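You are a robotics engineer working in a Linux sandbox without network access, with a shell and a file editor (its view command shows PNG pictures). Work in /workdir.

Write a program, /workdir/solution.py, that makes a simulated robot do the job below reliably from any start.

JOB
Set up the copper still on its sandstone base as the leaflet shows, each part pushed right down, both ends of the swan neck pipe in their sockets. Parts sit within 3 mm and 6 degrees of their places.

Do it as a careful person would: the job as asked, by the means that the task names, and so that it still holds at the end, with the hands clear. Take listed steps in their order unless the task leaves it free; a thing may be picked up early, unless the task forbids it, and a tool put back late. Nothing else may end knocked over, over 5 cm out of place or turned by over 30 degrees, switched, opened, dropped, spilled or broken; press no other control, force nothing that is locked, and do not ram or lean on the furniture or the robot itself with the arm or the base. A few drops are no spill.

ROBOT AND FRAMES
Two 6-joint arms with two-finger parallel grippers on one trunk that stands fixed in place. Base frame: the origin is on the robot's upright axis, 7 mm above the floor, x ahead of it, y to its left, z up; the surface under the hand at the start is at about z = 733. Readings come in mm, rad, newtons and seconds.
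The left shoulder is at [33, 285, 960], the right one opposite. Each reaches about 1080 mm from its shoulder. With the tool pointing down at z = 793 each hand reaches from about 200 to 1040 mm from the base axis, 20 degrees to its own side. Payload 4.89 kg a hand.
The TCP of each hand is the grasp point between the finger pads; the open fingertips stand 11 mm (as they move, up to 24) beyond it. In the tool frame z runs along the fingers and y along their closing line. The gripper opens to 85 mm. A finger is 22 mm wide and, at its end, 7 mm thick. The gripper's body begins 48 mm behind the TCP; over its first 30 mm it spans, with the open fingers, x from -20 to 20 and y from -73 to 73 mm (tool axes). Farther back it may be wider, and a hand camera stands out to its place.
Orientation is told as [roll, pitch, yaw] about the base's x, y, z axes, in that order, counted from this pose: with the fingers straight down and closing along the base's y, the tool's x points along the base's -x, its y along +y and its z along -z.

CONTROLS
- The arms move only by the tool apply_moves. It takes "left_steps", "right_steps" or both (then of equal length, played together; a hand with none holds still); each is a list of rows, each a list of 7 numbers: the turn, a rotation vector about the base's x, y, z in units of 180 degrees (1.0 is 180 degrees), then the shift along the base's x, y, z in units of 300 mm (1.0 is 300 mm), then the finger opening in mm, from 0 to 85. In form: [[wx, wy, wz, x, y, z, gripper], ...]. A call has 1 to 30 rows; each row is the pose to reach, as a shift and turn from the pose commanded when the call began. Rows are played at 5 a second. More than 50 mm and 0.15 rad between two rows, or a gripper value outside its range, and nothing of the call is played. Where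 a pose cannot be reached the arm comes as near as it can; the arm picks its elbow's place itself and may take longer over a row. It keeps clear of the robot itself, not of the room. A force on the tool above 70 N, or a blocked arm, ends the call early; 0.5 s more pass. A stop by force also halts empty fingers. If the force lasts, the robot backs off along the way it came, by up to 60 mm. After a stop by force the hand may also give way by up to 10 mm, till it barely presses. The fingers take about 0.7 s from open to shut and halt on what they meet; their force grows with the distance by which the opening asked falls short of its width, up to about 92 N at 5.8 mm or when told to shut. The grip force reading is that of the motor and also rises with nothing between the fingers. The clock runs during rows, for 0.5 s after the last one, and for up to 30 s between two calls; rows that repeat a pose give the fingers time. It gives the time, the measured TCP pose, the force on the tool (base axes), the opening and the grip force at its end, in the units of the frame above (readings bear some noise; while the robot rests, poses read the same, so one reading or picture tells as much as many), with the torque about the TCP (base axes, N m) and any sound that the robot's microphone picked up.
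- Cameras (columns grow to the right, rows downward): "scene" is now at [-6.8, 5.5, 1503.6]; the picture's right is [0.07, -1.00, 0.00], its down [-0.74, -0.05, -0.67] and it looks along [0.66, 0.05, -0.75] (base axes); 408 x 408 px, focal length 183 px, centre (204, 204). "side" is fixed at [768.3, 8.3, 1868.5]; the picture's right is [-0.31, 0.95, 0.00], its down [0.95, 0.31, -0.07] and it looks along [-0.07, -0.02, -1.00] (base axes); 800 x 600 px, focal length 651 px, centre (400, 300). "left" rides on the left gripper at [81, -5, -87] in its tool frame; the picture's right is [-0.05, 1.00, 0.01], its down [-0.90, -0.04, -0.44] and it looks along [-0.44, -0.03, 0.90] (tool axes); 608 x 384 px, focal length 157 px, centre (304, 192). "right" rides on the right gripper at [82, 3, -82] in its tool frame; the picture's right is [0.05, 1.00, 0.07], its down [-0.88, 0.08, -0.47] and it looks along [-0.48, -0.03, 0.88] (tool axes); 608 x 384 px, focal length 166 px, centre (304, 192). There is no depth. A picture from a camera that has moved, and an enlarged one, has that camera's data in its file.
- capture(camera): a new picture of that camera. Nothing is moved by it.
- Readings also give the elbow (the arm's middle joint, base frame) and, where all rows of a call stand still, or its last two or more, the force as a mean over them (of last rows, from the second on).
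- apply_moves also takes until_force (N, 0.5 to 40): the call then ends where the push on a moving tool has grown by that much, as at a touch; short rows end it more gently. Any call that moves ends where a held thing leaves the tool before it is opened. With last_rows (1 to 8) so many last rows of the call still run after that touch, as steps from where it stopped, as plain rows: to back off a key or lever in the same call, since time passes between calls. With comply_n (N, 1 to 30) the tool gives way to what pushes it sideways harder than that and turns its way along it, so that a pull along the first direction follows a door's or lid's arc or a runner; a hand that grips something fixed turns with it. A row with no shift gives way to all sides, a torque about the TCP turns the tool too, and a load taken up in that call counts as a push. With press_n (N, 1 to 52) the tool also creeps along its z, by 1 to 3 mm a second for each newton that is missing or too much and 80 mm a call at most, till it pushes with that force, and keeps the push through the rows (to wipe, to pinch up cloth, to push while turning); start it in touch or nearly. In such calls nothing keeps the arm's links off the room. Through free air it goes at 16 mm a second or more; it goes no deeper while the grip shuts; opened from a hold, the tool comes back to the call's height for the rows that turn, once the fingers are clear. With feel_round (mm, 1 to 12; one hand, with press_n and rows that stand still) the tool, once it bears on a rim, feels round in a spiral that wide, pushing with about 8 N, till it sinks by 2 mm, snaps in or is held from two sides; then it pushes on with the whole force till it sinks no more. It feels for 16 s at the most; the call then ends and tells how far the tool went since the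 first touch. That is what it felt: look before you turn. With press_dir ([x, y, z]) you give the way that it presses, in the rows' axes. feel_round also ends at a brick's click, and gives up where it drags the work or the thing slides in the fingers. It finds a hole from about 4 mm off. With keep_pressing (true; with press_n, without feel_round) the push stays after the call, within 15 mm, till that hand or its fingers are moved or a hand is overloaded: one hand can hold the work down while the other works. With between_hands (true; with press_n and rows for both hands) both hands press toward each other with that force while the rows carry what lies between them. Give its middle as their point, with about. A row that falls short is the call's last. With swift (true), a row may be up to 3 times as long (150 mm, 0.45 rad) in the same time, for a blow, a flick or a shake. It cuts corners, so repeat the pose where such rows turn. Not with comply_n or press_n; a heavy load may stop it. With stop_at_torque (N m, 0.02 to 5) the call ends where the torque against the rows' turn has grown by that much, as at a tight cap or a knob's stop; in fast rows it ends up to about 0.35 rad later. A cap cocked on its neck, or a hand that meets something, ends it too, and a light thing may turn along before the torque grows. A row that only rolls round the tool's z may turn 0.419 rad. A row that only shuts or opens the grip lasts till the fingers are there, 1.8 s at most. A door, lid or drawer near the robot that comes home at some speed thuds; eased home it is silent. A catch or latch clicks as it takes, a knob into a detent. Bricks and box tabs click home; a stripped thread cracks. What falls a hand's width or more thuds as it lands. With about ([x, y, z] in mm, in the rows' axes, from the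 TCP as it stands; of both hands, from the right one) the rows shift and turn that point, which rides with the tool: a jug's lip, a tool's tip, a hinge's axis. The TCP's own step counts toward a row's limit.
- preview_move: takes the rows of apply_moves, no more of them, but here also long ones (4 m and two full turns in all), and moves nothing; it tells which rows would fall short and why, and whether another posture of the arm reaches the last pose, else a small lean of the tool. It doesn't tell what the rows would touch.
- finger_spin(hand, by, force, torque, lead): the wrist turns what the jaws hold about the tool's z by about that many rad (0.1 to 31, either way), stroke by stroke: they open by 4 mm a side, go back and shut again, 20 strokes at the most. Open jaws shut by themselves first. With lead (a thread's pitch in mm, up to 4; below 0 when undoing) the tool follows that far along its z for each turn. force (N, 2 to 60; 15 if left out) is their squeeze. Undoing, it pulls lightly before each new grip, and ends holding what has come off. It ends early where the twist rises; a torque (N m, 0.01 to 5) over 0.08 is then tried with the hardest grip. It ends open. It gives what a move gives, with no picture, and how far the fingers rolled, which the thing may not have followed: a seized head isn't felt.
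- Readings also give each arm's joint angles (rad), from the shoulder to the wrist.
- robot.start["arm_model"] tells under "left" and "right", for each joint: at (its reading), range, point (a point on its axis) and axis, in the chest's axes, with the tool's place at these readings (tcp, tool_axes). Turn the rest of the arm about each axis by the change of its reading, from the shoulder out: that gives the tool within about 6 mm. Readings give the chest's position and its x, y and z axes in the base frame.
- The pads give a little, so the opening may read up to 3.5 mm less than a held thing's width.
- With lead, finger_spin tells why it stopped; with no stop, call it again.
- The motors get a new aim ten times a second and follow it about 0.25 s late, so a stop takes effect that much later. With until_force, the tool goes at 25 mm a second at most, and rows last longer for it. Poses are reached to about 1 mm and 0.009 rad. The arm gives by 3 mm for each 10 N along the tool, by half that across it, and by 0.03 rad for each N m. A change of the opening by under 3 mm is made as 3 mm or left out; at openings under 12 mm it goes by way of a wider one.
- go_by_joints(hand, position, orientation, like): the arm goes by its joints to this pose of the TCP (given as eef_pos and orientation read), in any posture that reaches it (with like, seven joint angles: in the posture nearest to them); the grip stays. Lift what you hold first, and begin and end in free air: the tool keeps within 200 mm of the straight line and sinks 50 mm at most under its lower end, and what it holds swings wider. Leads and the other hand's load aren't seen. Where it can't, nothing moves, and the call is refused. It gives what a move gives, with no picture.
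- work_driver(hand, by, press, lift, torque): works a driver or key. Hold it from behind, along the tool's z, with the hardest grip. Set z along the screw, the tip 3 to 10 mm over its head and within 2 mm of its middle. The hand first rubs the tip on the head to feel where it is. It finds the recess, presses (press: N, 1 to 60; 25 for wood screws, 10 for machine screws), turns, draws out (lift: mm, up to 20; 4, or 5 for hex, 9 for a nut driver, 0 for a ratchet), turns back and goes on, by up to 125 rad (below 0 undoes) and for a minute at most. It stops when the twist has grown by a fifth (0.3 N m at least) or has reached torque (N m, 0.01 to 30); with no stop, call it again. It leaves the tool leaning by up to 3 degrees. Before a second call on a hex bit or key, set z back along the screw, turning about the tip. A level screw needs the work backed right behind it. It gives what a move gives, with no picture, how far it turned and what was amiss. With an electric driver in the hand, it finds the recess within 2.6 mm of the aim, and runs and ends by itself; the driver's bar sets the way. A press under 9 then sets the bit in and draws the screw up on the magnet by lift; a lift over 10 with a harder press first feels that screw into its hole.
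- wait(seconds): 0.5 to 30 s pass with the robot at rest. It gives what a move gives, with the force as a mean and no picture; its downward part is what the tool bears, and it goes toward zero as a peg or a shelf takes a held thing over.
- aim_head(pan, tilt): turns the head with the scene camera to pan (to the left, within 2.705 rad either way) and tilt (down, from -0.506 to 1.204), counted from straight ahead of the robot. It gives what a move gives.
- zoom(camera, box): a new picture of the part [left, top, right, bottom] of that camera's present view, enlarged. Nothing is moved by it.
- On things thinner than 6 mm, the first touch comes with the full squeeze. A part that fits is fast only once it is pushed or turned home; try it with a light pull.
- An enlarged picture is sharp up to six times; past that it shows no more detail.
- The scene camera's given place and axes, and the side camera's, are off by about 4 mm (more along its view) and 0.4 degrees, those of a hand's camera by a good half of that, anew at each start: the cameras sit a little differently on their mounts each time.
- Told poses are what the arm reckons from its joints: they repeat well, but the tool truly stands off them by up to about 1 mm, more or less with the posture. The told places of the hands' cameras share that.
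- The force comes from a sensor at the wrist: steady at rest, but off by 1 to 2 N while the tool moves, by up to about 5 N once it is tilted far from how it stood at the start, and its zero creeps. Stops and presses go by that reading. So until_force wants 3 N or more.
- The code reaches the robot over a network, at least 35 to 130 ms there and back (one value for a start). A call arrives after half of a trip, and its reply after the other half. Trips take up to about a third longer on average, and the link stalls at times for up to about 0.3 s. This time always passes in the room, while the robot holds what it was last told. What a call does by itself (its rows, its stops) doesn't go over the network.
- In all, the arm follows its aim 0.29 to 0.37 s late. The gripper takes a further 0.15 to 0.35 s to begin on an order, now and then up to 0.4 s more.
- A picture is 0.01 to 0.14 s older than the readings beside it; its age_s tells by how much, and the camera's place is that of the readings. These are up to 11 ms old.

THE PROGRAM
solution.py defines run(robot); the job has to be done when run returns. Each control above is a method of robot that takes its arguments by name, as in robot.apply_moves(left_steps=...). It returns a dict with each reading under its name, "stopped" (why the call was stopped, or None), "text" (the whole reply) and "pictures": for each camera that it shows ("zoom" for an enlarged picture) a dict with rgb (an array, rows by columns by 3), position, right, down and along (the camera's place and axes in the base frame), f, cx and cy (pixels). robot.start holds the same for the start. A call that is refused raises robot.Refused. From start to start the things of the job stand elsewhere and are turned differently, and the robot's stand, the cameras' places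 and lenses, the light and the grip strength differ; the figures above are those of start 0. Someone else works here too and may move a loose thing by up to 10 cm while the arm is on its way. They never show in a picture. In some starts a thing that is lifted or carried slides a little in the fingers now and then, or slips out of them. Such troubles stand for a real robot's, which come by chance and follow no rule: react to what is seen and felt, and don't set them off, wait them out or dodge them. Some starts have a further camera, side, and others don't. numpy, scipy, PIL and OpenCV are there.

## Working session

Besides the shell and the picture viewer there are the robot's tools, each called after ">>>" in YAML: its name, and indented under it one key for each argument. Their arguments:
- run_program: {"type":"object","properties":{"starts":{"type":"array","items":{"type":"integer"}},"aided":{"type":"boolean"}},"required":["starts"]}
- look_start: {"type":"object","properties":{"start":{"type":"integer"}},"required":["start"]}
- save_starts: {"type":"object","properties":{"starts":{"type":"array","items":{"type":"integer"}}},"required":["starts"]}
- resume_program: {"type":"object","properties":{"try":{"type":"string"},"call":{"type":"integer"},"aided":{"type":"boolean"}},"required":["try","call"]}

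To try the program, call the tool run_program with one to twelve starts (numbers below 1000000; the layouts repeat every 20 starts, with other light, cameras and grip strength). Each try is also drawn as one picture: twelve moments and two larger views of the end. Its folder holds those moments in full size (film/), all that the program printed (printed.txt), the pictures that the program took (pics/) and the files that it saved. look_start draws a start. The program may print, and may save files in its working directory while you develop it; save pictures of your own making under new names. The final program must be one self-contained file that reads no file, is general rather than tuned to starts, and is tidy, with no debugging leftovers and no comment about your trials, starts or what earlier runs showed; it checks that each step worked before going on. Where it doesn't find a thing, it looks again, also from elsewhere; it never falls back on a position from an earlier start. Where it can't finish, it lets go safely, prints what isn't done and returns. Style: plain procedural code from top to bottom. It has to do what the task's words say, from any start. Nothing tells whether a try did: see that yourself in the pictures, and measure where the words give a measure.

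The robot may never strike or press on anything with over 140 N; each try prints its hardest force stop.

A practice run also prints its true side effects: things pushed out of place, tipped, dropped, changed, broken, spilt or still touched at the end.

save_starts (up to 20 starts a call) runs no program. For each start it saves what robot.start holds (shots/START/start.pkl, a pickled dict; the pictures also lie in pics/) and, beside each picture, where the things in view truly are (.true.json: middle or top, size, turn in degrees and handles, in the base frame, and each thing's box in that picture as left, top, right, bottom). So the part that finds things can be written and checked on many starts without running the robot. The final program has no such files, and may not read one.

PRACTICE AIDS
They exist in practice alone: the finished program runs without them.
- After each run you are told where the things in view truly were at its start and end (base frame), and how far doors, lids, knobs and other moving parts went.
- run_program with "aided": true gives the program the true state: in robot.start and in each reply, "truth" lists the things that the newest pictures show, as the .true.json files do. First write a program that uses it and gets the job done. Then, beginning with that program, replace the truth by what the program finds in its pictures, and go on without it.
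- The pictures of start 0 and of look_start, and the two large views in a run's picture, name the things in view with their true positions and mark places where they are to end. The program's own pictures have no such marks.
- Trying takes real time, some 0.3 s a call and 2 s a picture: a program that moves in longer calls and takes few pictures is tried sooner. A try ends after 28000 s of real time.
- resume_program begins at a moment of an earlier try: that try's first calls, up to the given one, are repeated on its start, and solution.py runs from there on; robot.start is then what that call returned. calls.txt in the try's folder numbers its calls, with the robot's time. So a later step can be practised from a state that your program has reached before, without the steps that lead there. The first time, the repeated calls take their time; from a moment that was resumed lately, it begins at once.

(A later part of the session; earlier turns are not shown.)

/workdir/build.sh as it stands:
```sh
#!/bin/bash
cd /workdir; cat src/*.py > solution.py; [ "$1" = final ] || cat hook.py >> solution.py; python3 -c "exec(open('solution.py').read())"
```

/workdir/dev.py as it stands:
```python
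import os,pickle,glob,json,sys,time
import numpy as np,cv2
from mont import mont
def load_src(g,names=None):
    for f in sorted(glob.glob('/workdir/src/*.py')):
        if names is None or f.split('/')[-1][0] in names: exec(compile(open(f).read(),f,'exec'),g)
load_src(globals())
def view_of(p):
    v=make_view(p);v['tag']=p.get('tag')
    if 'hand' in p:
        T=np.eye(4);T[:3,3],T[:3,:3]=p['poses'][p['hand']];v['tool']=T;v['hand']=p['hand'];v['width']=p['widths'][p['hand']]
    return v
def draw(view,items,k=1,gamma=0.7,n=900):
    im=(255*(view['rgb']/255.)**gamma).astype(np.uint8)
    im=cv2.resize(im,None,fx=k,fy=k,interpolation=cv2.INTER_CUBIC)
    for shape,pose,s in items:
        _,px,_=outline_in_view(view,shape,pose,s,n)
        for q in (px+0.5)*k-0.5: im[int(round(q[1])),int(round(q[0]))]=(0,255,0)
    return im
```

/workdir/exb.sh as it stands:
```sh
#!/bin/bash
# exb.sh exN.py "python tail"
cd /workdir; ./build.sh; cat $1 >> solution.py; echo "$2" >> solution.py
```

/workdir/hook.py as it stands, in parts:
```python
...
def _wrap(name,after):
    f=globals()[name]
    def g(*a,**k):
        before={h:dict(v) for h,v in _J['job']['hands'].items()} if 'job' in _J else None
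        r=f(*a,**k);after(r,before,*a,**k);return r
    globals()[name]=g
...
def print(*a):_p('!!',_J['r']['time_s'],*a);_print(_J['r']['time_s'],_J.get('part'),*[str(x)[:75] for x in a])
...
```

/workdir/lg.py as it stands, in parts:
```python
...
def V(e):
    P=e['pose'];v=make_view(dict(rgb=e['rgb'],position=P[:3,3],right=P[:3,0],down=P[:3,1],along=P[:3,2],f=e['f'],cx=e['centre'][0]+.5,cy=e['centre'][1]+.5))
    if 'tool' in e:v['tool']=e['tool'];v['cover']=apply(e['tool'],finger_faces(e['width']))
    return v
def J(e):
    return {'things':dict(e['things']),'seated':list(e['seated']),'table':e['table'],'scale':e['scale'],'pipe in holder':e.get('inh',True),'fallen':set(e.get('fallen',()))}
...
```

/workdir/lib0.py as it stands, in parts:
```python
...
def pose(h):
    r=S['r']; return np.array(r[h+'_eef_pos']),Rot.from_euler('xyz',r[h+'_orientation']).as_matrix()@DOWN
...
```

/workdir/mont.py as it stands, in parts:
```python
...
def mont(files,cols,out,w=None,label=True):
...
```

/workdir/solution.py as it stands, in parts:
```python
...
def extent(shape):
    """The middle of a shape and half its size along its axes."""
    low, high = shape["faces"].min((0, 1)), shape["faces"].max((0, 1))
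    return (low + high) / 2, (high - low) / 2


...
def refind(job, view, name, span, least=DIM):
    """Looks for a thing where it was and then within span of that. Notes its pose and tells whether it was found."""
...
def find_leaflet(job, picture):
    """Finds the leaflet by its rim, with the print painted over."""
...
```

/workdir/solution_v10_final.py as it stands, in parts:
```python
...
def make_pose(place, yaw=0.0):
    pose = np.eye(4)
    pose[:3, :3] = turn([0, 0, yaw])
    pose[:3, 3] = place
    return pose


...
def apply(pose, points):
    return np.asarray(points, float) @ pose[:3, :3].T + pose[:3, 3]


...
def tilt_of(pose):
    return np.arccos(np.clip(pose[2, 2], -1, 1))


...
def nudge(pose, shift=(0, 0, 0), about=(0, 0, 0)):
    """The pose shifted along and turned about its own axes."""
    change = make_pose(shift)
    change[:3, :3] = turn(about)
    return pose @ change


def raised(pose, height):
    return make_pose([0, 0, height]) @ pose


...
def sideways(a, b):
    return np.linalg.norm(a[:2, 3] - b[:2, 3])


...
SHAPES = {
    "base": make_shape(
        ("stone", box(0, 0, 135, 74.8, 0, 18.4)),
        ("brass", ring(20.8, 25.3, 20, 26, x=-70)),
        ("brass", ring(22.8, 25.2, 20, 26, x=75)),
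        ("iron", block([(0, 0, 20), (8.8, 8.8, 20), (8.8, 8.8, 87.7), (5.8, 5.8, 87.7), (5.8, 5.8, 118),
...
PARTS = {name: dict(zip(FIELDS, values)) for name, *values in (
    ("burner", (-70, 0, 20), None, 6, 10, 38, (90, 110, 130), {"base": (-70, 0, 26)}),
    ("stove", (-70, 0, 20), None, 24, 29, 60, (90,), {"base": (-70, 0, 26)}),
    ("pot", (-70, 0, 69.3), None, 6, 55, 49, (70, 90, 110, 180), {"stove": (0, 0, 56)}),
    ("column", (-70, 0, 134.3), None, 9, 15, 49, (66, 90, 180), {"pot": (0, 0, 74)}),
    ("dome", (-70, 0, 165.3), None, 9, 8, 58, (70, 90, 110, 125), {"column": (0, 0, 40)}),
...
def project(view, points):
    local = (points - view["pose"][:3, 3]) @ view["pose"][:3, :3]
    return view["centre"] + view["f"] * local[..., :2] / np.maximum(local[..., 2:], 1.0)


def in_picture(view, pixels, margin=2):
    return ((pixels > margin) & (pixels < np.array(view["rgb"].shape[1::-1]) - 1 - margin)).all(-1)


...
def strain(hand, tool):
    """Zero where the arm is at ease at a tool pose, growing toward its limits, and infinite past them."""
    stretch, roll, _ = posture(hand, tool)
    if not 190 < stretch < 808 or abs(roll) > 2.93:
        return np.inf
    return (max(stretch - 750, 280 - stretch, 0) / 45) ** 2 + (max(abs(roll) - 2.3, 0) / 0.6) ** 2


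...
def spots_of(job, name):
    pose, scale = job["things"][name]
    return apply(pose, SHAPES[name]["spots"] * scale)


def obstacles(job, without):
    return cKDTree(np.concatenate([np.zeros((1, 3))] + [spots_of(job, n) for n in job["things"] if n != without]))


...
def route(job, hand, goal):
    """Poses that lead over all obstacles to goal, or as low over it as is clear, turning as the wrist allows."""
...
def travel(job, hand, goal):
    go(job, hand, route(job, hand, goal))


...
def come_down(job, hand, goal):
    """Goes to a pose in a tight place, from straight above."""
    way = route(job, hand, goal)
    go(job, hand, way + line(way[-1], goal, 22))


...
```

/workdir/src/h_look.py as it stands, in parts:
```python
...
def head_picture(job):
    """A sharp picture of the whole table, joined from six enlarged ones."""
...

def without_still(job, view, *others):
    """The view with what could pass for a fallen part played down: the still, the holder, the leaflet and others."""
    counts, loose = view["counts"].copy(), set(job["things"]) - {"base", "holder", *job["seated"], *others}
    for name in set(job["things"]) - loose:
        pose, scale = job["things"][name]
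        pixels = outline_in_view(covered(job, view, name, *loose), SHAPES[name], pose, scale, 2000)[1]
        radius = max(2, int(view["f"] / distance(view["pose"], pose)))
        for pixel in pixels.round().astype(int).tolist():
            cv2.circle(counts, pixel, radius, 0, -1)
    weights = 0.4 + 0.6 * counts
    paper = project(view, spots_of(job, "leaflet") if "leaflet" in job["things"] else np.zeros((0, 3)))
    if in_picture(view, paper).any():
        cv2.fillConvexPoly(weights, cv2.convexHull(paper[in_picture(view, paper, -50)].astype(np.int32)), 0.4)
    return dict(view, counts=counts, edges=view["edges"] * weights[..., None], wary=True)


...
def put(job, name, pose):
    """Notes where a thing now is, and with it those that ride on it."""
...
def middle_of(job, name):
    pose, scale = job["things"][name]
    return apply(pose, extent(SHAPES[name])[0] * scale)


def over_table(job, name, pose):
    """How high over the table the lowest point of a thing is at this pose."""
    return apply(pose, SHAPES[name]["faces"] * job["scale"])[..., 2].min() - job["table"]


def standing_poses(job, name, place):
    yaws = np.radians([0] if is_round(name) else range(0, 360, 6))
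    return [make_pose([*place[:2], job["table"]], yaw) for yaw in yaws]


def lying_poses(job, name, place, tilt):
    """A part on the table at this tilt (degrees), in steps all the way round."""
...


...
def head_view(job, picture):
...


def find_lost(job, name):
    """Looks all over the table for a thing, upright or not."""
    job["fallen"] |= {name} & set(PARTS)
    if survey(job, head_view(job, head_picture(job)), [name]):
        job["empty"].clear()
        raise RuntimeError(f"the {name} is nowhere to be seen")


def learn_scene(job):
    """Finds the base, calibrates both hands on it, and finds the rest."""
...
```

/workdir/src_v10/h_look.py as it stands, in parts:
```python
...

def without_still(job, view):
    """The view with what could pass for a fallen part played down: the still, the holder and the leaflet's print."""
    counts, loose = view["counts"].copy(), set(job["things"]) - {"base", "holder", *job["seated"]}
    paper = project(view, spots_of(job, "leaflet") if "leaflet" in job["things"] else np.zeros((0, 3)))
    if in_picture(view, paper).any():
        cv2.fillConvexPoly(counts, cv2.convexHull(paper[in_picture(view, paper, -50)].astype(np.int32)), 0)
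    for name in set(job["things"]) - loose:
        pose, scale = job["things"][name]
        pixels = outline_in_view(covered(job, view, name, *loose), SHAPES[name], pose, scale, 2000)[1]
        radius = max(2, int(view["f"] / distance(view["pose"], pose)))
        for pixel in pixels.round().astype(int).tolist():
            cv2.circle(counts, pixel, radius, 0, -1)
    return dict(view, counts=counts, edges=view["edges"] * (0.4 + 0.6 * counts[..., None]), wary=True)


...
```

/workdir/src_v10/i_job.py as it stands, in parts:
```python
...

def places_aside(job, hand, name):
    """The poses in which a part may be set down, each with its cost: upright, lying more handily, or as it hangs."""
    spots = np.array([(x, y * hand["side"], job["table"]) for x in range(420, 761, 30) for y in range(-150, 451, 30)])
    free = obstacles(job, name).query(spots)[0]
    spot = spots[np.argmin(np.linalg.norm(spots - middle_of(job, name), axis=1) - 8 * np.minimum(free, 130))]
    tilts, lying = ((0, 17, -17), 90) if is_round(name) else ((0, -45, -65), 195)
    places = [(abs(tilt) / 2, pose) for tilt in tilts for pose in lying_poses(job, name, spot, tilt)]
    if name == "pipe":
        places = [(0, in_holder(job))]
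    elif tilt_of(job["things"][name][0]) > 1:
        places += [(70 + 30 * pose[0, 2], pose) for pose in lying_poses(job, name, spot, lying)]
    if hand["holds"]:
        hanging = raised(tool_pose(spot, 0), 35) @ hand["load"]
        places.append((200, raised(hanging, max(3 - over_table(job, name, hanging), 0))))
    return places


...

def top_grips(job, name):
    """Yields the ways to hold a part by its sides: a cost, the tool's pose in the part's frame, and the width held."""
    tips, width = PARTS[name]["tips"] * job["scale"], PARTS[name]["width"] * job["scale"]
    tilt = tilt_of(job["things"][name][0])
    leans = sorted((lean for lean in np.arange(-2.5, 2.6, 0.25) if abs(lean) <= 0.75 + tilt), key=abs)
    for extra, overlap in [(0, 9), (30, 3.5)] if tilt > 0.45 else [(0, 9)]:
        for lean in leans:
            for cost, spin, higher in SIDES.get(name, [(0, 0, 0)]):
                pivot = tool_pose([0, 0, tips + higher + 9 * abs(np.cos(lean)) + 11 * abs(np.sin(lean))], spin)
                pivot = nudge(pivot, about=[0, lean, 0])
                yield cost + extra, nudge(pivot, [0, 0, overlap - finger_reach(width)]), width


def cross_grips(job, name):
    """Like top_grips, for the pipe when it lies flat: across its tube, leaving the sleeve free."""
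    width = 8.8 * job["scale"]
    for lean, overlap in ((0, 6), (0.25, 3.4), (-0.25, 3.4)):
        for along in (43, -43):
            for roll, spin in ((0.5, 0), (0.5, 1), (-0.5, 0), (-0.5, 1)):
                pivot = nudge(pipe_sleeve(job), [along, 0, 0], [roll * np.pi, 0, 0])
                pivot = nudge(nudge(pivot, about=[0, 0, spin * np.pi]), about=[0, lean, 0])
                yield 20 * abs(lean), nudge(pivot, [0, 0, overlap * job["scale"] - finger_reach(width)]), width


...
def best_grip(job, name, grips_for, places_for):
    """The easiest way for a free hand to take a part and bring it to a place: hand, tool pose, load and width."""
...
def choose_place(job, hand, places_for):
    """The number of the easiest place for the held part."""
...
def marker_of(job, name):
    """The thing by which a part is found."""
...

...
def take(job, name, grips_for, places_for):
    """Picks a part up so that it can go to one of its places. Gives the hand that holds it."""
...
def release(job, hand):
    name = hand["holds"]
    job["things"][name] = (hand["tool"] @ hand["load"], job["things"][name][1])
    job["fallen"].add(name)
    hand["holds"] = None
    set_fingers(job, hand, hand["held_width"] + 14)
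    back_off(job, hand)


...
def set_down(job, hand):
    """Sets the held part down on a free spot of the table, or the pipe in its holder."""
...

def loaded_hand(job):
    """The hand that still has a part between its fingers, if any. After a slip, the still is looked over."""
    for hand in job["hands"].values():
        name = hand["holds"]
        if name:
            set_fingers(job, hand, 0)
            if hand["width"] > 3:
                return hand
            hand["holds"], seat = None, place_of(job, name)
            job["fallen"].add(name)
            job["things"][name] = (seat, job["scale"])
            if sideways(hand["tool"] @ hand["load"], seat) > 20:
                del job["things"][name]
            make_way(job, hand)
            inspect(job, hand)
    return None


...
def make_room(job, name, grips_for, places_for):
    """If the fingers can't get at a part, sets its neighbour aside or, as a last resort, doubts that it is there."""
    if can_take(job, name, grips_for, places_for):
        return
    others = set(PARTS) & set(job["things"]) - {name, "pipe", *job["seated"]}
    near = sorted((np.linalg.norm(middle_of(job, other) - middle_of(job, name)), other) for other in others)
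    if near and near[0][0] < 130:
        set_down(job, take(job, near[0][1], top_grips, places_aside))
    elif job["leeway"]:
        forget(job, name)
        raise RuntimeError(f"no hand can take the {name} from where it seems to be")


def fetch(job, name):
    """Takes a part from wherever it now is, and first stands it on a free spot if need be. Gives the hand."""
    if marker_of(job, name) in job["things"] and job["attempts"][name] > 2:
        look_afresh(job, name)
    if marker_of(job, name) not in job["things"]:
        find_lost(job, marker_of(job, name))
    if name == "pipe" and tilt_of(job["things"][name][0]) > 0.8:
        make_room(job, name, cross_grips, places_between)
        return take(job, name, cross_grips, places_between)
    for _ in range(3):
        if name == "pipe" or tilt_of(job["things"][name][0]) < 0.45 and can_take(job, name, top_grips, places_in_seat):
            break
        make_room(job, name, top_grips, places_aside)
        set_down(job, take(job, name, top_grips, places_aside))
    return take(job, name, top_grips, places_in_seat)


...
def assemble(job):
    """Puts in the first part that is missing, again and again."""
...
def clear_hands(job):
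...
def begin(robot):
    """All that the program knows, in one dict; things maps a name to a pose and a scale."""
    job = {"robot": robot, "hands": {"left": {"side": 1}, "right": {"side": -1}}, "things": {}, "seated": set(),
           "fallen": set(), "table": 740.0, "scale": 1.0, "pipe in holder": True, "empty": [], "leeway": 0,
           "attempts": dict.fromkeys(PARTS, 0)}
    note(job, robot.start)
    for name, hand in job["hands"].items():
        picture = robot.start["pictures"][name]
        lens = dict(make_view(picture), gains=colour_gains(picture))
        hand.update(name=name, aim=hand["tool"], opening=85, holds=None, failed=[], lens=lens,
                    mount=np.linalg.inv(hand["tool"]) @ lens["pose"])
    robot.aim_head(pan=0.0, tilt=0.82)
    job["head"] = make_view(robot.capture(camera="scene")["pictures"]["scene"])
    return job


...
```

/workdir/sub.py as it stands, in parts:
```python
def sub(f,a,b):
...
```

```bash
cd /workdir && python3 - <<'EOF'
from sub import *
sub('h_look.py','''def without_still(job, view, *others):
    """The view with what could pass for a fallen part played down: the still, the holder, the leaflet and others."""
    counts, loose = view["counts"].copy(), set(job["things"]) - {"base", "holder", *job["seated"], *others}
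''','''def without_still(job, view):
    """The view with what could pass for a fallen part played down: the still, the holder and the leaflet's print."""
    counts, loose = view["counts"].copy(), set(job["things"]) - {"base", "holder", *job["seated"]}
''')
sub('h_look.py','''    """Looks all over the table for a thing, upright or not."""
    job["fallen"] |= {name} & set(PARTS)
    if survey(job, head_view(job, head_picture(job)), [name]):
        job["empty"].clear()
        raise RuntimeError(f"the {name} is nowhere to be seen")
''','''    """Looks all over the table for a thing, upright or not."""
    job["fallen"] |= {name} & set(PARTS)
    if survey(job, head_view(job, head_picture(job)), [name]):
        job["empty"].clear()
''')
sub('i_job.py','''def places_aside(job, hand, name):
    """The poses in which a part may be set down, each with its cost: upright, lying more handily, or as it hangs."""
    spots = np.array([(x, y * hand["side"], job["table"]) for x in range(420, 761, 30) for y in range(-150, 451, 30)])
    free = obstacles(job, name).query(spots)[0]
    spot = spots[np.argmin(np.linalg.norm(spots - middle_of(job, name), axis=1) - 8 * np.minimum(free, 130))]
''','''def free_spot(job, hand, name):
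    """A place on the table near a part, with room round it."""
    spots = np.array([(x, y * hand["side"], job["table"]) for x in range(420, 761, 30) for y in range(-150, 451, 30)])
    free = obstacles(job, name).query(spots)[0]
    return spots[np.argmin(np.linalg.norm(spots - middle_of(job, name), axis=1) - 8 * np.minimum(free, 130))]


def places_upended(job, hand, name):
    """The poses in which an open part may be held to empty it, low over the table."""
    return [(0, raised(pose, 30)) for pose in lying_poses(job, name, free_spot(job, hand, name), 122)]


def places_aside(job, hand, name):
    """The poses in which a part may be set down, each with its cost: upright, lying more handily, or as it hangs."""
    spot = free_spot(job, hand, name)
''')
sub('i_job.py','''def top_grips(job, name):''','''def top_grips(job, name, most=0.75):''')
sub('i_job.py','''if abs(lean) <= 0.75 + tilt)''','''if abs(lean) <= most + tilt)''')
sub('i_job.py','''def cross_grips(job, name):''','''def slanting_grips(job, name):
    """Like top_grips, but leaning far enough to turn the part over."""
    return top_grips(job, name, 1.0)


def cross_grips(job, name):''')
sub('i_job.py','''def fetch(job, name):''','''def tip_out(job, name):
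    """Empties an open part onto a free spot, and stands it up again beside that."""
    hand = take(job, name, slanting_grips, places_upended)
    place = places_upended(job, hand, name)[choose_place(job, hand, places_upended)][1]
    goal = place @ np.linalg.inv(hand["load"])
    travel(job, hand, make_pose((goal - hand["aim"])[:3, 3]) @ hand["aim"])
    come_down(job, hand, goal)
    travel(job, hand, nudge(place, about=[0, 0.5, 0]) @ np.linalg.inv(hand["load"]))
    put(job, "burner", standing_poses(job, "burner", place[:3, 3])[0])
    set_down(job, hand)


def free_burner(job):
    """The burner fits into the open parts. Empties the one that it seems to be in or, if it is lost, the next one."""
    for cup in job["cups"]:
        loose = cup in job["things"] and cup not in job["seated"]
        if loose and ("burner" not in job["things"] or apart(job, "burner", cup) < 38 * job["scale"]):
            job["cups"] = [other for other in job["cups"] if other != cup] + [cup]
            job["things"].pop("burner", None)
            tip_out(job, cup)
            raise RuntimeError(f"the burner may have fallen into the {cup}, which is now emptied")


def fetch(job, name):''')
sub('i_job.py','''        find_lost(job, marker_of(job, name))
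''','''        find_lost(job, marker_of(job, name))
    if name == "burner":
        free_burner(job)
    if marker_of(job, name) not in job["things"]:
        raise RuntimeError(f"the {marker_of(job, name)} is nowhere to be seen")
''')
sub('i_job.py','''    near = sorted((np.linalg.norm(middle_of(job, other) - middle_of(job, name)), other) for other in others)''','''    near = sorted((apart(job, name, other), other) for other in others)''')
sub('h_look.py','''def over_table(job, name, pose):''','''def apart(job, name, other):
    return np.linalg.norm(middle_of(job, name) - middle_of(job, other))


def over_table(job, name, pose):''')
sub('i_job.py','''           "attempts": dict.fromkeys(PARTS, 0)}''','''           "cups": ["column", "stove", "pot"], "attempts": dict.fromkeys(PARTS, 0)}''')
EOF
grep -n find_lost src/*.py
cat > ex14.py <<'EOF'

def _run(robot):
    robot.start['pictures']={n:robot.capture(camera=n)['pictures'][n] for n in('left','right','scene')}
    job=begin(robot);global survey;sv=survey
    survey=lambda job,v,names:sv(job,v,[n for n in names if n!='burner']);learn_scene(job);survey=sv
    job['fallen'].add('burner');job['attempts']['burner']=1
    try:assemble(job)
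    finally:clear_hands(job);print(len(job['seated']))
EOF
./exb.sh ex14.py ""
```

```text
src/h_look.py:337:def find_lost(job, name):
src/i_job.py:592:        find_lost(job, marker_of(job, name))
```

>>> resume_program:
  try: "058_start235"
  call: 44
  aided: true

```text
start 235: the program crashed; ended at 2547 s after 292 calls; force stops 0; side effects: none; picture: runs/059_start235/film.png
truly, at the start (base frame, mm): sandstone still base middle [563.0, -12.0, 810.0], turned -118.0 degrees; brass spirit burner middle [590.0, -374.0, 768.0], turned 49.0 degrees; iron stove drum middle [865.0, -210.0, 777.0], turned -96.0 degrees; copper still pot middle [689.0, 412.0, 786.0], turned 179.0 degrees; brass herb column middle [612.0, -268.0, 768.0], turned -65.0 degrees; copper onion dome middle [758.0, -19.0, 778.0], turned -114.0 degrees; blue scent flask middle [776.0, 199.0, 779.0], turned -138.0 degrees; iron ring bracket middle [415.0, -209.0, 760.0], turned 71.0 degrees; copper cooler drum middle [518.0, 255.0, 793.0], turned 164.0 degrees; copper swan neck pipe middle [745.0, -187.0, 813.0], turned -104.0 degrees; pipe holder middle [745.0, -187.0, 788.0], turned -104.0 degrees
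truly, at the end (base frame, mm): sandstone still base middle [563.0, -12.0, 810.0], turned -118.0 degrees; brass spirit burner middle [618.0, -263.0, 782.0], turned 81.0 degrees; iron stove drum middle [865.0, -210.0, 777.0], turned -96.0 degrees; copper still pot middle [689.0, 412.0, 786.0], turned 179.0 degrees; brass herb column middle [612.0, -266.0, 768.0], turned -58.0 degrees; copper onion dome middle [758.0, -19.0, 778.0], turned -114.0 degrees; blue scent flask middle [776.0, 199.0, 779.0], turned -138.0 degrees; iron ring bracket middle [415.0, -209.0, 760.0], turned 71.0 degrees; copper cooler drum middle [518.0, 255.0, 793.0], turned 164.0 degrees; copper swan neck pipe middle [745.0, -187.0, 813.0], turned -104.0 degrees
201.3 burner Trouble: no hand can take the column where it is to go.
358.7 burner Trouble: no hand can take the burner where it is to go.
555.2 burner Trouble: no hand can take the column where it is to go.
842.2 burner Trouble: the burner is not where it was.
1053.7 burner Trouble: the burner is not where it was.
1203.6 burner Trouble: the burner is not where it was.
1484.9 burner Trouble: the burner is not where it was.
1752.3 burner Trouble: the burner is not where it was.
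2020.8 burner Trouble: the burner is not where it was.
2280.8 burner Trouble: the burner is not where it was.
2536.0 burner Trouble: the burner is not where it was.
2546.9 burner 0
cpu 2271
Traceback (most recent call last):
  File "solution.py", line 1828, in run
    _run(robot)
    ~~~~^^^^^^^
  File "solution.py", line 1838, in _run
    try:assemble(job)
        ~~~~~~~~^^^^^
  File "solution.py", line 1713, in assemble
    raise RuntimeError(f"the {name} won't go in")
RuntimeError: the burner won't go in
```

```bash
cd /workdir && grep -E "FIND burner|!!" runs/059_start235/trace.txt | awk '/!!/ || $4>=0.4' | cut -c1-90 | head -60
```

```text
    10 FIND burner 0.48 [ 766.6 -116.6  778.3] 129
    13 FIND burner 0.52 [ 583.1 -141.9  783.7] 78
    13 FIND burner 0.67 [ 618.9 -236.9  776.1] 23
!! 201.3 Trouble: no hand can take the column where it is to go.
    17 FIND burner 0.46 [ 583.1 -140.3  785.5] 77
    17 FIND burner 0.64 [ 619.5 -233.9  780.4] 22
    18 FIND burner 0.76 [725.2 -73.7 800.8] 135
!! 358.7 Trouble: no hand can take the burner where it is to go.
    23 FIND burner 0.48 [ 583.5 -141.3  784.5] 80
    25 FIND burner 0.63 [517.2 -88.6 781.7] 121
    25 FIND burner 0.91 [ 596.3 -273.1  808.2] 114
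!! 555.2 Trouble: no hand can take the column where it is to go.
    29 FIND burner 0.41 [ 602.1 -288.7  766.7] 131
    29 FIND burner 0.56 [ 585.4 -147.2  779.7] 90
    30 FIND burner 0.42 [612.3  71.  800.1] 131
    31 FIND burner 0.58 [514.4 -96.  788.6] 118
    33 FIND burner 0.41 [897.9 371.4 805.4] 129
    34 FIND burner 0.64 [1078.4 -659.8  741.1] 126
    34 FIND burner 0.46 [ 718.1 -257.7  762.6] 130
    35 FIND burner 0.43 [1082.7 -673.1  762.5] 92
!! 842.2 Trouble: the burner is not where it was.
    36 FIND burner 0.40 [ 219.7 -418.1  749.8] 130
    39 FIND burner 0.57 [549.2 -70.9 806.1] 137
    39 FIND burner 0.60 [ 618.9 -231.3  774.3] 38
    41 FIND burner 0.71 [515.9 -94.4 787.7] 121
    42 FIND burner 0.60 [525.4 -71.2 801.3] 135
!! 1053.7 Trouble: the burner is not where it was.
    47 FIND burner 0.45 [ 582.4 -138.7  787.4] 74
    47 FIND burner 0.62 [ 620.6 -229.4  786.5] 22
!! 1203.6 Trouble: the burner is not where it was.
    52 FIND burner 0.43 [ 580.8 -141.2  782.2] 76
    53 FIND burner 0.49 [611.6  69.2 797. ] 131
    56 FIND burner 0.49 [1048.2 -348.1  759.7] 131
    57 FIND burner 0.66 [1094.8 -672.3  719.1] 127
    57 FIND burner 0.47 [ 751.6 -271.4  749. ] 51
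!! 1484.9 Trouble: the burner is not where it was.
    59 FIND burner 0.40 [ 221.  -422.   744.2] 130
    63 FIND burner 0.45 [1132.2  606.5  781.1] 140
    67 FIND burner 0.66 [1095.6 -674.2  719.7] 130
    67 FIND burner 0.41 [ 730.7 -267.4  777.3] 131
    68 FIND burner 0.40 [1079.7 -660.5  763.5] 93
!! 1752.3 Trouble: the burner is not where it was.
    72 FIND burner 0.41 [ 573.9 -155.2  762.9] 78
    75 FIND burner 0.40 [230.6 264.  778.8] 130
    76 FIND burner 0.41 [898.4 372.5 802.7] 127
    77 FIND burner 0.68 [1112.6 -686.8  695.9] 127
    77 FIND burner 0.51 [ 750.8 -261.5  766.2] 46
    78 FIND burner 0.42 [1082.2 -664.5  782. ] 127
!! 2020.8 Trouble: the burner is not where it was.
    79 FIND burner 0.40 [ 222.5 -424.8  737.3] 131
    82 FIND burner 0.44 [1048.  -367.4  760.7] 131
    82 FIND burner 0.52 [ 574.  -156.3  761.3] 78
    86 FIND burner 0.40 [1032.9 -333.6  787.3] 134
    87 FIND burner 0.65 [1096.1 -674.4  719.8] 131
    87 FIND burner 0.51 [ 739.8 -256.4  744. ] 24
    88 FIND burner 0.43 [1098.8 -690.3  763.3] 108
!! 2280.8 Trouble: the burner is not where it was.
    92 FIND burner 0.57 [ 582.  -141.8  782.9] 76
    97 FIND burner 0.65 [1090.3 -668.9  724.7] 125
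    97 FIND burner 0.52 [ 719.2 -262.5  790. ] 109
```

```bash
cd /workdir && python3 - <<'EOF'
from sub import *
sub('i_job.py','''def top_grips(job, name, most=0.75):''','''def top_grips(job, name):''')
sub('i_job.py','''if abs(lean) <= most + tilt)''','''if abs(lean) <= 0.75 + tilt)''')
sub('i_job.py','''def slanting_grips(job, name):
    """Like top_grips, but leaning far enough to turn the part over."""
    return top_grips(job, name, 1.0)


''','')
sub('i_job.py','''def places_upended(job, hand, name):
    """The poses in which an open part may be held to empty it, low over the table."""
    return [(0, raised(pose, 30)) for pose in lying_poses(job, name, free_spot(job, hand, name), 122)]
''','''def places_to_pour(job, hand, name):
    """The poses from which an open part may be emptied: low over the table, with its mouth away from the robot."""
    return [(0, raised(pose, 15)) for pose in lying_poses(job, name, free_spot(job, hand, name), 95) if pose[0, 2] > 0.6]
''')
s=open('src/i_job.py').read();a=s.index('def tip_out');b=s.index('def fetch')
s=s[:a]+'''def tip_out(job, cup, name):
    """Empties an open part, into which another may have fallen, onto a free spot and stands it up beside that."""
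    job["things"].pop(name, None)
    hand = take(job, cup, top_grips, places_to_pour)
    place = places_to_pour(job, hand, cup)[choose_place(job, hand, places_to_pour)][1]
    goal = place @ np.linalg.inv(hand["load"])
    travel(job, hand, make_pose((goal - hand["aim"])[:3, 3]) @ hand["aim"])
    travel(job, hand, goal)
    travel(job, hand, nudge(place, about=[0, 0.7, 0]) @ np.linalg.inv(hand["load"]))
    put(job, name, standing_poses(job, name, apply(place, [0, 0, 60]))[0])
    set_down(job, hand)
    del job["things"][name]


def recover(job, name):
    """Finds a lost thing. If it seems to be in an open part, or hasn't turned up elsewhere, that is emptied first."""
    find_lost(job, name)
    for cup in job["cups"]:
        if cup in job["things"] and (name not in job["things"] or len(job["empty"]) > 1 or apart(job, name, cup) < 40):
            job["cups"].remove(cup)
            tip_out(job, cup, name)
            job["empty"].clear()
            find_lost(job, name)
            break
    if name not in job["things"]:
        raise RuntimeError(f"the {name} is nowhere to be seen")


'''+s[b:]
open('src/i_job.py','w').write(s)
sub('i_job.py','''        find_lost(job, marker_of(job, name))
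    if name == "burner":
        free_burner(job)
    if marker_of(job, name) not in job["things"]:
        raise RuntimeError(f"the {marker_of(job, name)} is nowhere to be seen")
''','''        recover(job, marker_of(job, name))
''')
sub('i_job.py','''"cups": ["column", "stove", "pot"],''','''"cups": [],''')
sub('i_job.py','''def loaded_hand(job):''','''def cups_near(job, tool):
    """The loose open parts near a tool pose, the nearest first."""
    cups = {"stove", "pot", "column"} & set(job["things"]) - job["seated"]
    return [cup for gap, cup in sorted((sideways(tool, job["things"][cup][0]), cup) for cup in cups) if gap < 200]


def loaded_hand(job):''')
sub('i_job.py','''            job["fallen"].add(name)
            job["things"][name] = (seat, job["scale"])
''','''            job["fallen"].add(name)
            job["cups"] = cups_near(job, hand["tool"])
            job["things"][name] = (seat, job["scale"])
''')
sub('i_job.py','''    """Finds a lost thing. If it seems to be in an open part, or hasn't turned up elsewhere, that is emptied first."""
    find_lost(job, name)
    for cup in job["cups"]:''','''    """Finds a lost thing. Empties an open part if the burner seems to be in it, or hasn't turned up elsewhere."""
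    find_lost(job, name)
    for cup in job["cups"] if name == "burner" else []:''')
EOF
cat > t47.py <<'EOF'
from lg import *
job=pickle.load(open('runs/059_start235/states.pkl','rb'))[0][2]
for cup in('column','pot','stove'):
  for sc in (job['scale'],0.93):
    j=dict(job,scale=sc,things=dict(job['things']))
    try:
        hand,grip,load,w=best_grip(j,cup,top_grips,places_to_pour);h=dict(hand,holds=cup,load=load,held_width=w,aim=raised(grip,24),width=w,opening=0)
        place=places_to_pour(j,h,cup)[choose_place(j,h,places_to_pour)][1];goal=place@np.linalg.inv(load);out=[]
        for g in(make_pose((goal-h['aim'])[:3,3])@h['aim'],goal,nudge(place,about=[0,.7,0])@np.linalg.inv(load)):
            r=route(j,h,g);h['aim']=r[-1];p=r[-1]@load;out.append(f"[{len(r)} rows strain {max(strain(h,q) for q in r):.1f} tilt {np.degrees(tilt_of(p)):.0f} over {over_table(j,cup,p):.0f} lean {180-np.degrees(tilt_of(r[-1])):.0f}]")
        print(cup,round(sc,2),hand['name'],'grip lean %.0f'%np.degrees(np.arcsin(grip[2,0])),place[:2,3].round(),*out)
    except RuntimeError as e:print(cup,sc,e)
EOF
./build.sh; python3 t47.py
```

```text
column 1.05 right grip lean -29 [ 555. -315.] [3 rows strain 0.0 tilt 0 over 38 lean 29] [24 rows strain 0.0 tilt 95 over 30 lean 66] [7 rows strain 0.0 tilt 135 over 116 lean 106]
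column 0.93 right grip lean -29 [ 557. -317.] [3 rows strain 0.0 tilt 0 over 36 lean 29] [24 rows strain 0.0 tilt 95 over 30 lean 66] [7 rows strain 0.0 tilt 135 over 119 lean 106]
pot 1.05 right grip lean -43 [386. 169.] [13 rows strain 0.9 tilt 0 over 42 lean 43] [26 rows strain 0.0 tilt 95 over 30 lean 52] [7 rows strain 0.0 tilt 135 over 93 lean 92]
pot 0.93 right grip lean -43 [390. 167.] [13 rows strain 0.9 tilt 0 over 44 lean 43] [26 rows strain 0.0 tilt 95 over 30 lean 52] [7 rows strain 0.0 tilt 135 over 96 lean 92]
stove 1.05 left grip lean -43 [399. 171.] [19 rows strain 1.1 tilt 0 over 32 lean 43] [18 rows strain 0.9 tilt 95 over 30 lean 52] [7 rows strain 0.0 tilt 135 over 77 lean 92]
stove 0.93 left grip lean -43 [401. 169.] [19 rows strain 1.0 tilt 0 over 32 lean 43] [18 rows strain 0.8 tilt 95 over 30 lean 52] [7 rows strain 0.0 tilt 135 over 81 lean 92]
```

```bash
cd /workdir && cat > ex14.py <<'EOF'

def _run(robot):
    robot.start['pictures']={n:robot.capture(camera=n)['pictures'][n] for n in('left','right','scene')}
    job=begin(robot);global survey;sv=survey
    survey=lambda job,v,names:sv(job,v,[n for n in names if n!='burner']);learn_scene(job);survey=sv
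    job['fallen'].add('burner');job['attempts']['burner']=1;job['cups']=cups_near(job,make_pose([615,-220,800]))
    try:assemble(job)
    except RuntimeError as e:print('Stopped',e)
    clear_hands(job);print(len(job['seated']))
_wrap('tip_out',lambda r,b,job,cup,n:print('tipped',cup,[(t['centre'],t['tilt']) for t in job['robot'].capture(camera='scene')['truth'] if 'burner' in t['name']]))
EOF
./exb.sh ex14.py ""
```

```text
(no output)
```

>>> resume_program:
  try: "058_start235"
  call: 44
  aided: true

```text
start 235: the program ran to its end; ended at 987 s after 374 calls; force stops 0; side effects: none; picture: runs/060_start235/film.png
truly, at the start (base frame, mm): sandstone still base middle [563.0, -12.0, 810.0], turned -118.0 degrees; brass spirit burner middle [590.0, -374.0, 768.0], turned 49.0 degrees; iron stove drum middle [865.0, -210.0, 777.0], turned -96.0 degrees; copper still pot middle [689.0, 412.0, 786.0], turned 179.0 degrees; brass herb column middle [612.0, -268.0, 768.0], turned -65.0 degrees; copper onion dome middle [758.0, -19.0, 778.0], turned -114.0 degrees; blue scent flask middle [776.0, 199.0, 779.0], turned -138.0 degrees; iron ring bracket middle [415.0, -209.0, 760.0], turned 71.0 degrees; copper cooler drum middle [518.0, 255.0, 793.0], turned 164.0 degrees; copper swan neck pipe middle [745.0, -187.0, 813.0], turned -104.0 degrees; pipe holder middle [745.0, -187.0, 788.0], turned -104.0 degrees
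truly, at the end (base frame, mm): sandstone still base middle [563.0, -12.0, 810.0], turned -118.0 degrees; brass spirit burner middle [598.0, 53.0, 790.0], turned 48.0 degrees; iron stove drum middle [598.0, 54.0, 798.0], turned -77.0 degrees; copper still pot middle [598.0, 53.0, 859.0], turned 139.0 degrees; brass herb column middle [597.0, 52.0, 910.0], turned -138.0 degrees; copper onion dome middle [598.0, 52.0, 952.0], turned -102.0 degrees; blue scent flask middle [527.0, -83.0, 800.0], turned -116.0 degrees; iron ring bracket middle [541.0, -90.0, 852.0], turned -118.0 degrees; copper cooler drum middle [526.0, -82.0, 882.0], turned 130.0 degrees; copper swan neck pipe middle [561.0, -14.0, 966.0], turned -119.0 degrees
240.8 burner Trouble: no hand can take the burner where it is to go.
445.8 column tipped column [([604.0, -361.0, 767.0], 90)]
517.7 burner Trouble: stopped in row 1 (right hand): the held thing left the tool; the c
806.1 pipe Trouble: stopped in row 4 (right hand): the held thing left the tool; the c
852.9 pipe Trouble: the pipe doesn't stay in one place.
874.9 pipe Trouble: stopped in row 4 (right hand): the held thing left the tool; the c
986.7 pipe 9
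ENDS burn 0.9/0 stov 1.2/0 pot 1.0/0 colu 1.1/0 dome 1.4/0 flas 0.9/0 brac 0.6/2 cool 0.6/2 pipe 1.0/2
cpu 413
```

```bash
cd /workdir && OMP_NUM_THREADS=1 timeout 400 python3 t40.py src | head -1; OMP_NUM_THREADS=1 timeout 160 python3 t37.py 2>/dev/null; ./build.sh final && cat > tidy.py <<'EOF'
import ast,re
s=open('solution.py').read();t=ast.parse(s)
print('lines',s.count('\n'),'long',[(i+1,l) for i,l in enumerate(s.split('\n')) if len(l)>120])
names=[n.name for n in t.body if isinstance(n,ast.FunctionDef)]+[x.id for n in t.body if isinstance(n,ast.Assign) for tg in n.targets for x in ast.walk(tg) if isinstance(x,ast.Name)]
print('unused',[n for n in names if len(re.findall(r'\b'+n+r'\b',s))<2],'dups',[n for n in set(names) if names.count(n)>1])
print('suspicious',re.findall(r'open\(|pickle|truth|hook|_LOG|imwrite',s))
exec(compile(s,'solution.py','exec'),{})
EOF
python3 tidy.py; diff src_v10/i_job.py src/i_job.py
```

```text
src [(('head', 'near'), 1), (('head', 'none'), 1), (('head', 'ok'), 24), (('look', 'near'), 6), (('look', 'none'), 3), (('look', 'ok'), 41)] cpu 6.3
leaflet [1012.09  182.42  737.54] 1.0441400681510677
head True [ 745.01 -196.69  769.14] 75.18423602516613 21s
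hand True [ 746.49 -194.04  769.68] 73.89551396987737 1s
0 True [ 748.09 -193.68  764.18] 85.84025167283778 13s
70 True [ 748.09 -193.68  764.18] 85.84025167283778 13s
90 True [ 748.09 -193.68  764.18] 85.84025167283778 13s
head, true place barred False 21s
leaflet view False 5s
lines 1755 long [(1126, '    return [(0, raised(pose, 15)) for pose in lying_poses(job, name, free_spot(job, hand, name), 95) if pose[0, 2] > 0.6]')]
unused ['run'] dups []
suspicious []
38,39c38,39
< def places_aside(job, hand, name):
<     """The poses in which a part may be set down, each with its cost: upright, lying more handily, or as it hangs."""
---
> def free_spot(job, hand, name):
>     """A place on the table near a part, with room round it."""
42c42,52
<     spot = spots[np.argmin(np.linalg.norm(spots - middle_of(job, name), axis=1) - 8 * np.minimum(free, 130))]
---
>     return spots[np.argmin(np.linalg.norm(spots - middle_of(job, name), axis=1) - 8 * np.minimum(free, 130))]
> 
> 
> def places_to_pour(job, hand, name):
>     """The poses from which an open part may be emptied: low over the table, with its mouth away from the robot."""
>     return [(0, raised(pose, 15)) for pose in lying_poses(job, name, free_spot(job, hand, name), 95) if pose[0, 2] > 0.6]
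> 
> 
> def places_aside(job, hand, name):
>     """The poses in which a part may be set down, each with its cost: upright, lying more handily, or as it hangs."""
>     spot = free_spot(job, hand, name)
510a521,526
> def cups_near(job, tool):
>     """The loose open parts near a tool pose, the nearest first."""
>     cups = {"stove", "pot", "column"} & set(job["things"]) - job["seated"]
>     return [cup for gap, cup in sorted((sideways(tool, job["things"][cup][0]), cup) for cup in cups) if gap < 200]
> 
> 
520a537
>             job["cups"] = cups_near(job, hand["tool"])
541c558
<     near = sorted((np.linalg.norm(middle_of(job, other) - middle_of(job, name)), other) for other in others)
---
>     near = sorted((apart(job, name, other), other) for other in others)
548a566,593
> def tip_out(job, cup, name):
>     """Empties an open part, into which another may have fallen, onto a free spot and stands it up beside that."""
>     job["things"].pop(name, None)
>     hand = take(job, cup, top_grips, places_to_pour)
>     place = places_to_pour(job, hand, cup)[choose_place(job, hand, places_to_pour)][1]
>     goal = place @ np.linalg.inv(hand["load"])
>     travel(job, hand, make_pose((goal - hand["aim"])[:3, 3]) @ hand["aim"])
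>     travel(job, hand, goal)
>     travel(job, hand, nudge(place, about=[0, 0.7, 0]) @ np.linalg.inv(hand["load"]))
>     put(job, name, standing_poses(job, name, apply(place, [0, 0, 60]))[0])
>     set_down(job, hand)
>     del job["things"][name]
> 
> 
> def recover(job, name):
>     """Finds a lost thing. Empties an open part if the burner seems to be in it, or hasn't turned up elsewhere."""
>     find_lost(job, name)
>     for cup in job["cups"] if name == "burner" else []:
>         if cup in job["things"] and (name not in job["things"] or len(job["empty"]) > 1 or apart(job, name, cup) < 40):
>             job["cups"].remove(cup)
>             tip_out(job, cup, name)
>             job["empty"].clear()
>             find_lost(job, name)
>             break
>     if name not in job["things"]:
>         raise RuntimeError(f"the {name} is nowhere to be seen")
> 
> 
554c599
<         find_lost(job, marker_of(job, name))
---
>         recover(job, marker_of(job, name))
610c655
<            "attempts": dict.fromkeys(PARTS, 0)}
---
>            "cups": [], "attempts": dict.fromkeys(PARTS, 0)}
```

```bash
cd /workdir && python3 - <<'EOF'
from sub import *
sub('i_job.py','''    return [(0, raised(pose, 15)) for pose in lying_poses(job, name, free_spot(job, hand, name), 95) if pose[0, 2] > 0.6]
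''','''    poses = lying_poses(job, name, free_spot(job, hand, name), 95)
    return [(0, raised(pose, 15)) for pose in poses if pose[0, 2] > 0.6]
''')
EOF
OMP_NUM_THREADS=1 timeout 400 python3 t40.py src | tail -1 | tee /tmp/t40_l.txt; cat > t48.py <<'EOF'
from lg import *
C=pickle.load(open('/tmp/fallen.pkl','rb'));ims=[]
for k,n,tag,res in eval(open('/tmp/t40_l.txt').read()):
    if res!='none':continue
    r,i,n,e,T=C[k];v=V(e);c=project(v,T[:3,3]);print(k,r,i,n)
    ims.append(cv2.getRectSubPix(draw(v,[(SHAPES[n],T,e['scale']),(SHAPES['leaflet'],*e['things']['leaflet'])],n=3000),(400,300),tuple(c)))
mont(ims,4,'/tmp/a.png',400)
EOF
python3 t48.py
```

```text
[(8, 'column', 'look', 'near'), (28, 'flask', 'look', 'none'), (30, 'column', 'look', 'none'), (36, 'pot', 'look', 'near'), (37, 'column', 'look', 'near'), (46, 'column', 'look', 'near'), (49, 'column', 'look', 'none'), (53, 'dome', 'head', 'none'), (57, 'column', 'look', 'near'), (62, 'dome', 'head', 'near'), (73, 'burner', 'look', 'near')]
28 029_start172 66 flask
30 031_start174 43 column
49 041_start11 49 column
53 041_start11 65 dome
```

View /tmp/a.png

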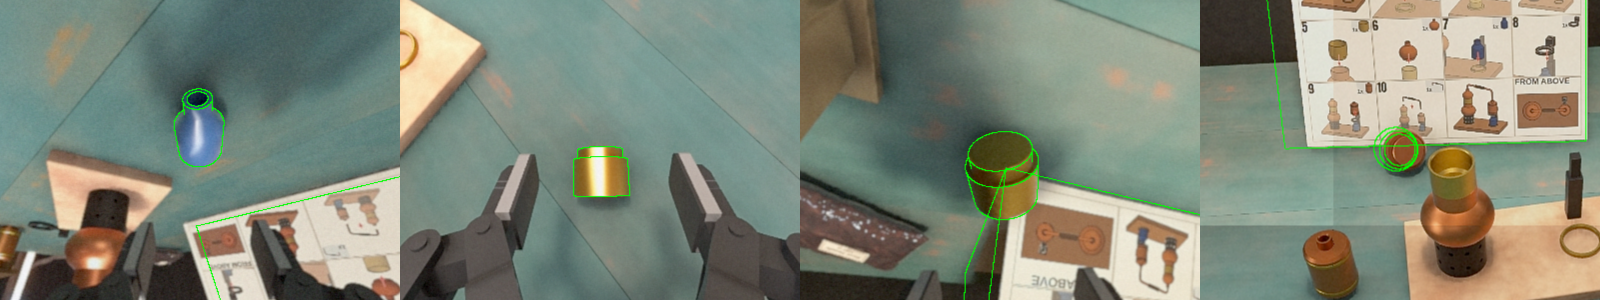

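```bash
cd /workdir && python3 - <<'EOF'
from sub import *
sub('h_look.py','''    weights = 0.4 + 0.6 * counts
    paper = project(view, spots_of(job, "leaflet") if "leaflet" in job["things"] else np.zeros((0, 3)))
    if in_picture(view, paper).any():
        cv2.fillConvexPoly(weights, cv2.convexHull(paper[in_picture(view, paper, -50)].astype(np.int32)), 0.4)
    return dict(view, counts=counts, edges=view["edges"] * weights[..., None], wary=True)
''','''    view = dict(view, counts=counts, edges=view["edges"] * (0.4 + 0.6 * counts[..., None]), wary=True)
    if "leaflet" in job["things"]:
        pose, scale = job["things"]["leaflet"]
        view["cover"] = np.r_[view["cover"], apply(nudge(pose, [0, -8, 0]), SHAPES["leaflet"]["faces"] * scale)]
    return view
''')
EOF
./build.sh; OMP_NUM_THREADS=1 timeout 400 python3 t40.py src; (OMP_NUM_THREADS=1 timeout 170 python3 t45.py | tail -2) & OMP_NUM_THREADS=1 timeout 170 python3 t37.py 2>/dev/null | head -9; wait
```

```text
src [(('head', 'near'), 2), (('head', 'ok'), 24), (('look', 'false'), 1), (('look', 'near'), 6), (('look', 'none'), 2), (('look', 'ok'), 41)] cpu 5.0
[(8, 'column', 'look', 'near'), (28, 'flask', 'look', 'none'), (30, 'column', 'look', 'none'), (36, 'pot', 'look', 'near'), (37, 'column', 'look', 'near'), (46, 'column', 'look', 'near'), (50, 'column', 'head', 'near'), (51, 'column', 'look', 'false'), (57, 'column', 'look', 'near'), (62, 'dome', 'head', 'near'), (73, 'burner', 'look', 'near')]
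58 False
183 False
leaflet [1012.09  182.42  737.54] 1.0441400681510677
head True [ 745.01 -196.69  769.14] 75.18423602516613 21s
hand True [ 746.49 -194.04  769.68] 73.89551396987737 1s
0 True [ 748.09 -193.68  764.18] 85.84025167283778 12s
70 True [ 748.09 -193.68  764.18] 85.84025167283778 13s
90 True [ 748.09 -193.68  764.18] 85.84025167283778 13s
head, true place barred False 21s
leaflet view False 3s
```

```bash
cd /workdir && cat > t49.py <<'EOF'
from lg import *
C=pickle.load(open('/tmp/fallen.pkl','rb'));ims=[]
h=[e for e in load('041_start11') if e['tag']=='head'][1];P=h['pose'];j=J(h)
find_leaflet(j,dict(rgb=h['rgb'],position=P[:3,3],right=P[:3,0],down=P[:3,1],along=P[:3,2],f=h['f'],cx=h['centre'][0]+.5,cy=h['centre'][1]+.5))
for k in(49,51,52):
    r,i,n,e,T=C[k];job=J(e);job['seated']=set(job['seated']);job['empty']=[];job['things']['leaflet']=j['things']['leaflet'];v=V(e)
    for known in(1,0):
        if not known:job['things'].pop(n,None)
        ok=refind(job,v,n,150 if known else 750);print(k,r,n,'known' if known else 'lost',ok,ok and np.linalg.norm(middle_of(job,n)-apply(T,extent(SHAPES[n])[0]*job['scale'])).round(1))
EOF
OMP_NUM_THREADS=1 python3 t49.py; ./build.sh final; python3 tidy.py; sed -n '/^def without_still/,/^def riders_of/p' solution.py
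```

```text
49 041_start11 column known True 0.4
49 041_start11 column lost True 0.4
51 041_start11 column known True 2.7
51 041_start11 column lost True 359.6
52 041_start11 dome known True 0.9
52 041_start11 dome lost True 0.6
lines 1756 long []
unused ['run'] dups []
suspicious []
def without_still(job, view):
    """The view with what could pass for a fallen part played down: the still, the holder and the leaflet's print."""
    counts, loose = view["counts"].copy(), set(job["things"]) - {"base", "holder", *job["seated"]}
    for name in set(job["things"]) - loose:
        pose, scale = job["things"][name]
        pixels = outline_in_view(covered(job, view, name, *loose), SHAPES[name], pose, scale, 2000)[1]
        radius = max(2, int(view["f"] / distance(view["pose"], pose)))
        for pixel in pixels.round().astype(int).tolist():
            cv2.circle(counts, pixel, radius, 0, -1)
    view = dict(view, counts=counts, edges=view["edges"] * (0.4 + 0.6 * counts[..., None]), wary=True)
    if "leaflet" in job["things"]:
        pose, scale = job["things"]["leaflet"]
        view["cover"] = np.r_[view["cover"], apply(nudge(pose, [0, -8, 0]), SHAPES["leaflet"]["faces"] * scale)]
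    return view


def riders_of(job, name):
```

```bash
cd /workdir && md5sum solution.py && cp solution.py solution_v11_final.py && rm -rf src_v11 && cp -r src src_v11
```

```text
f609423a25a3aa238a9f64367eddba80  solution.py
```

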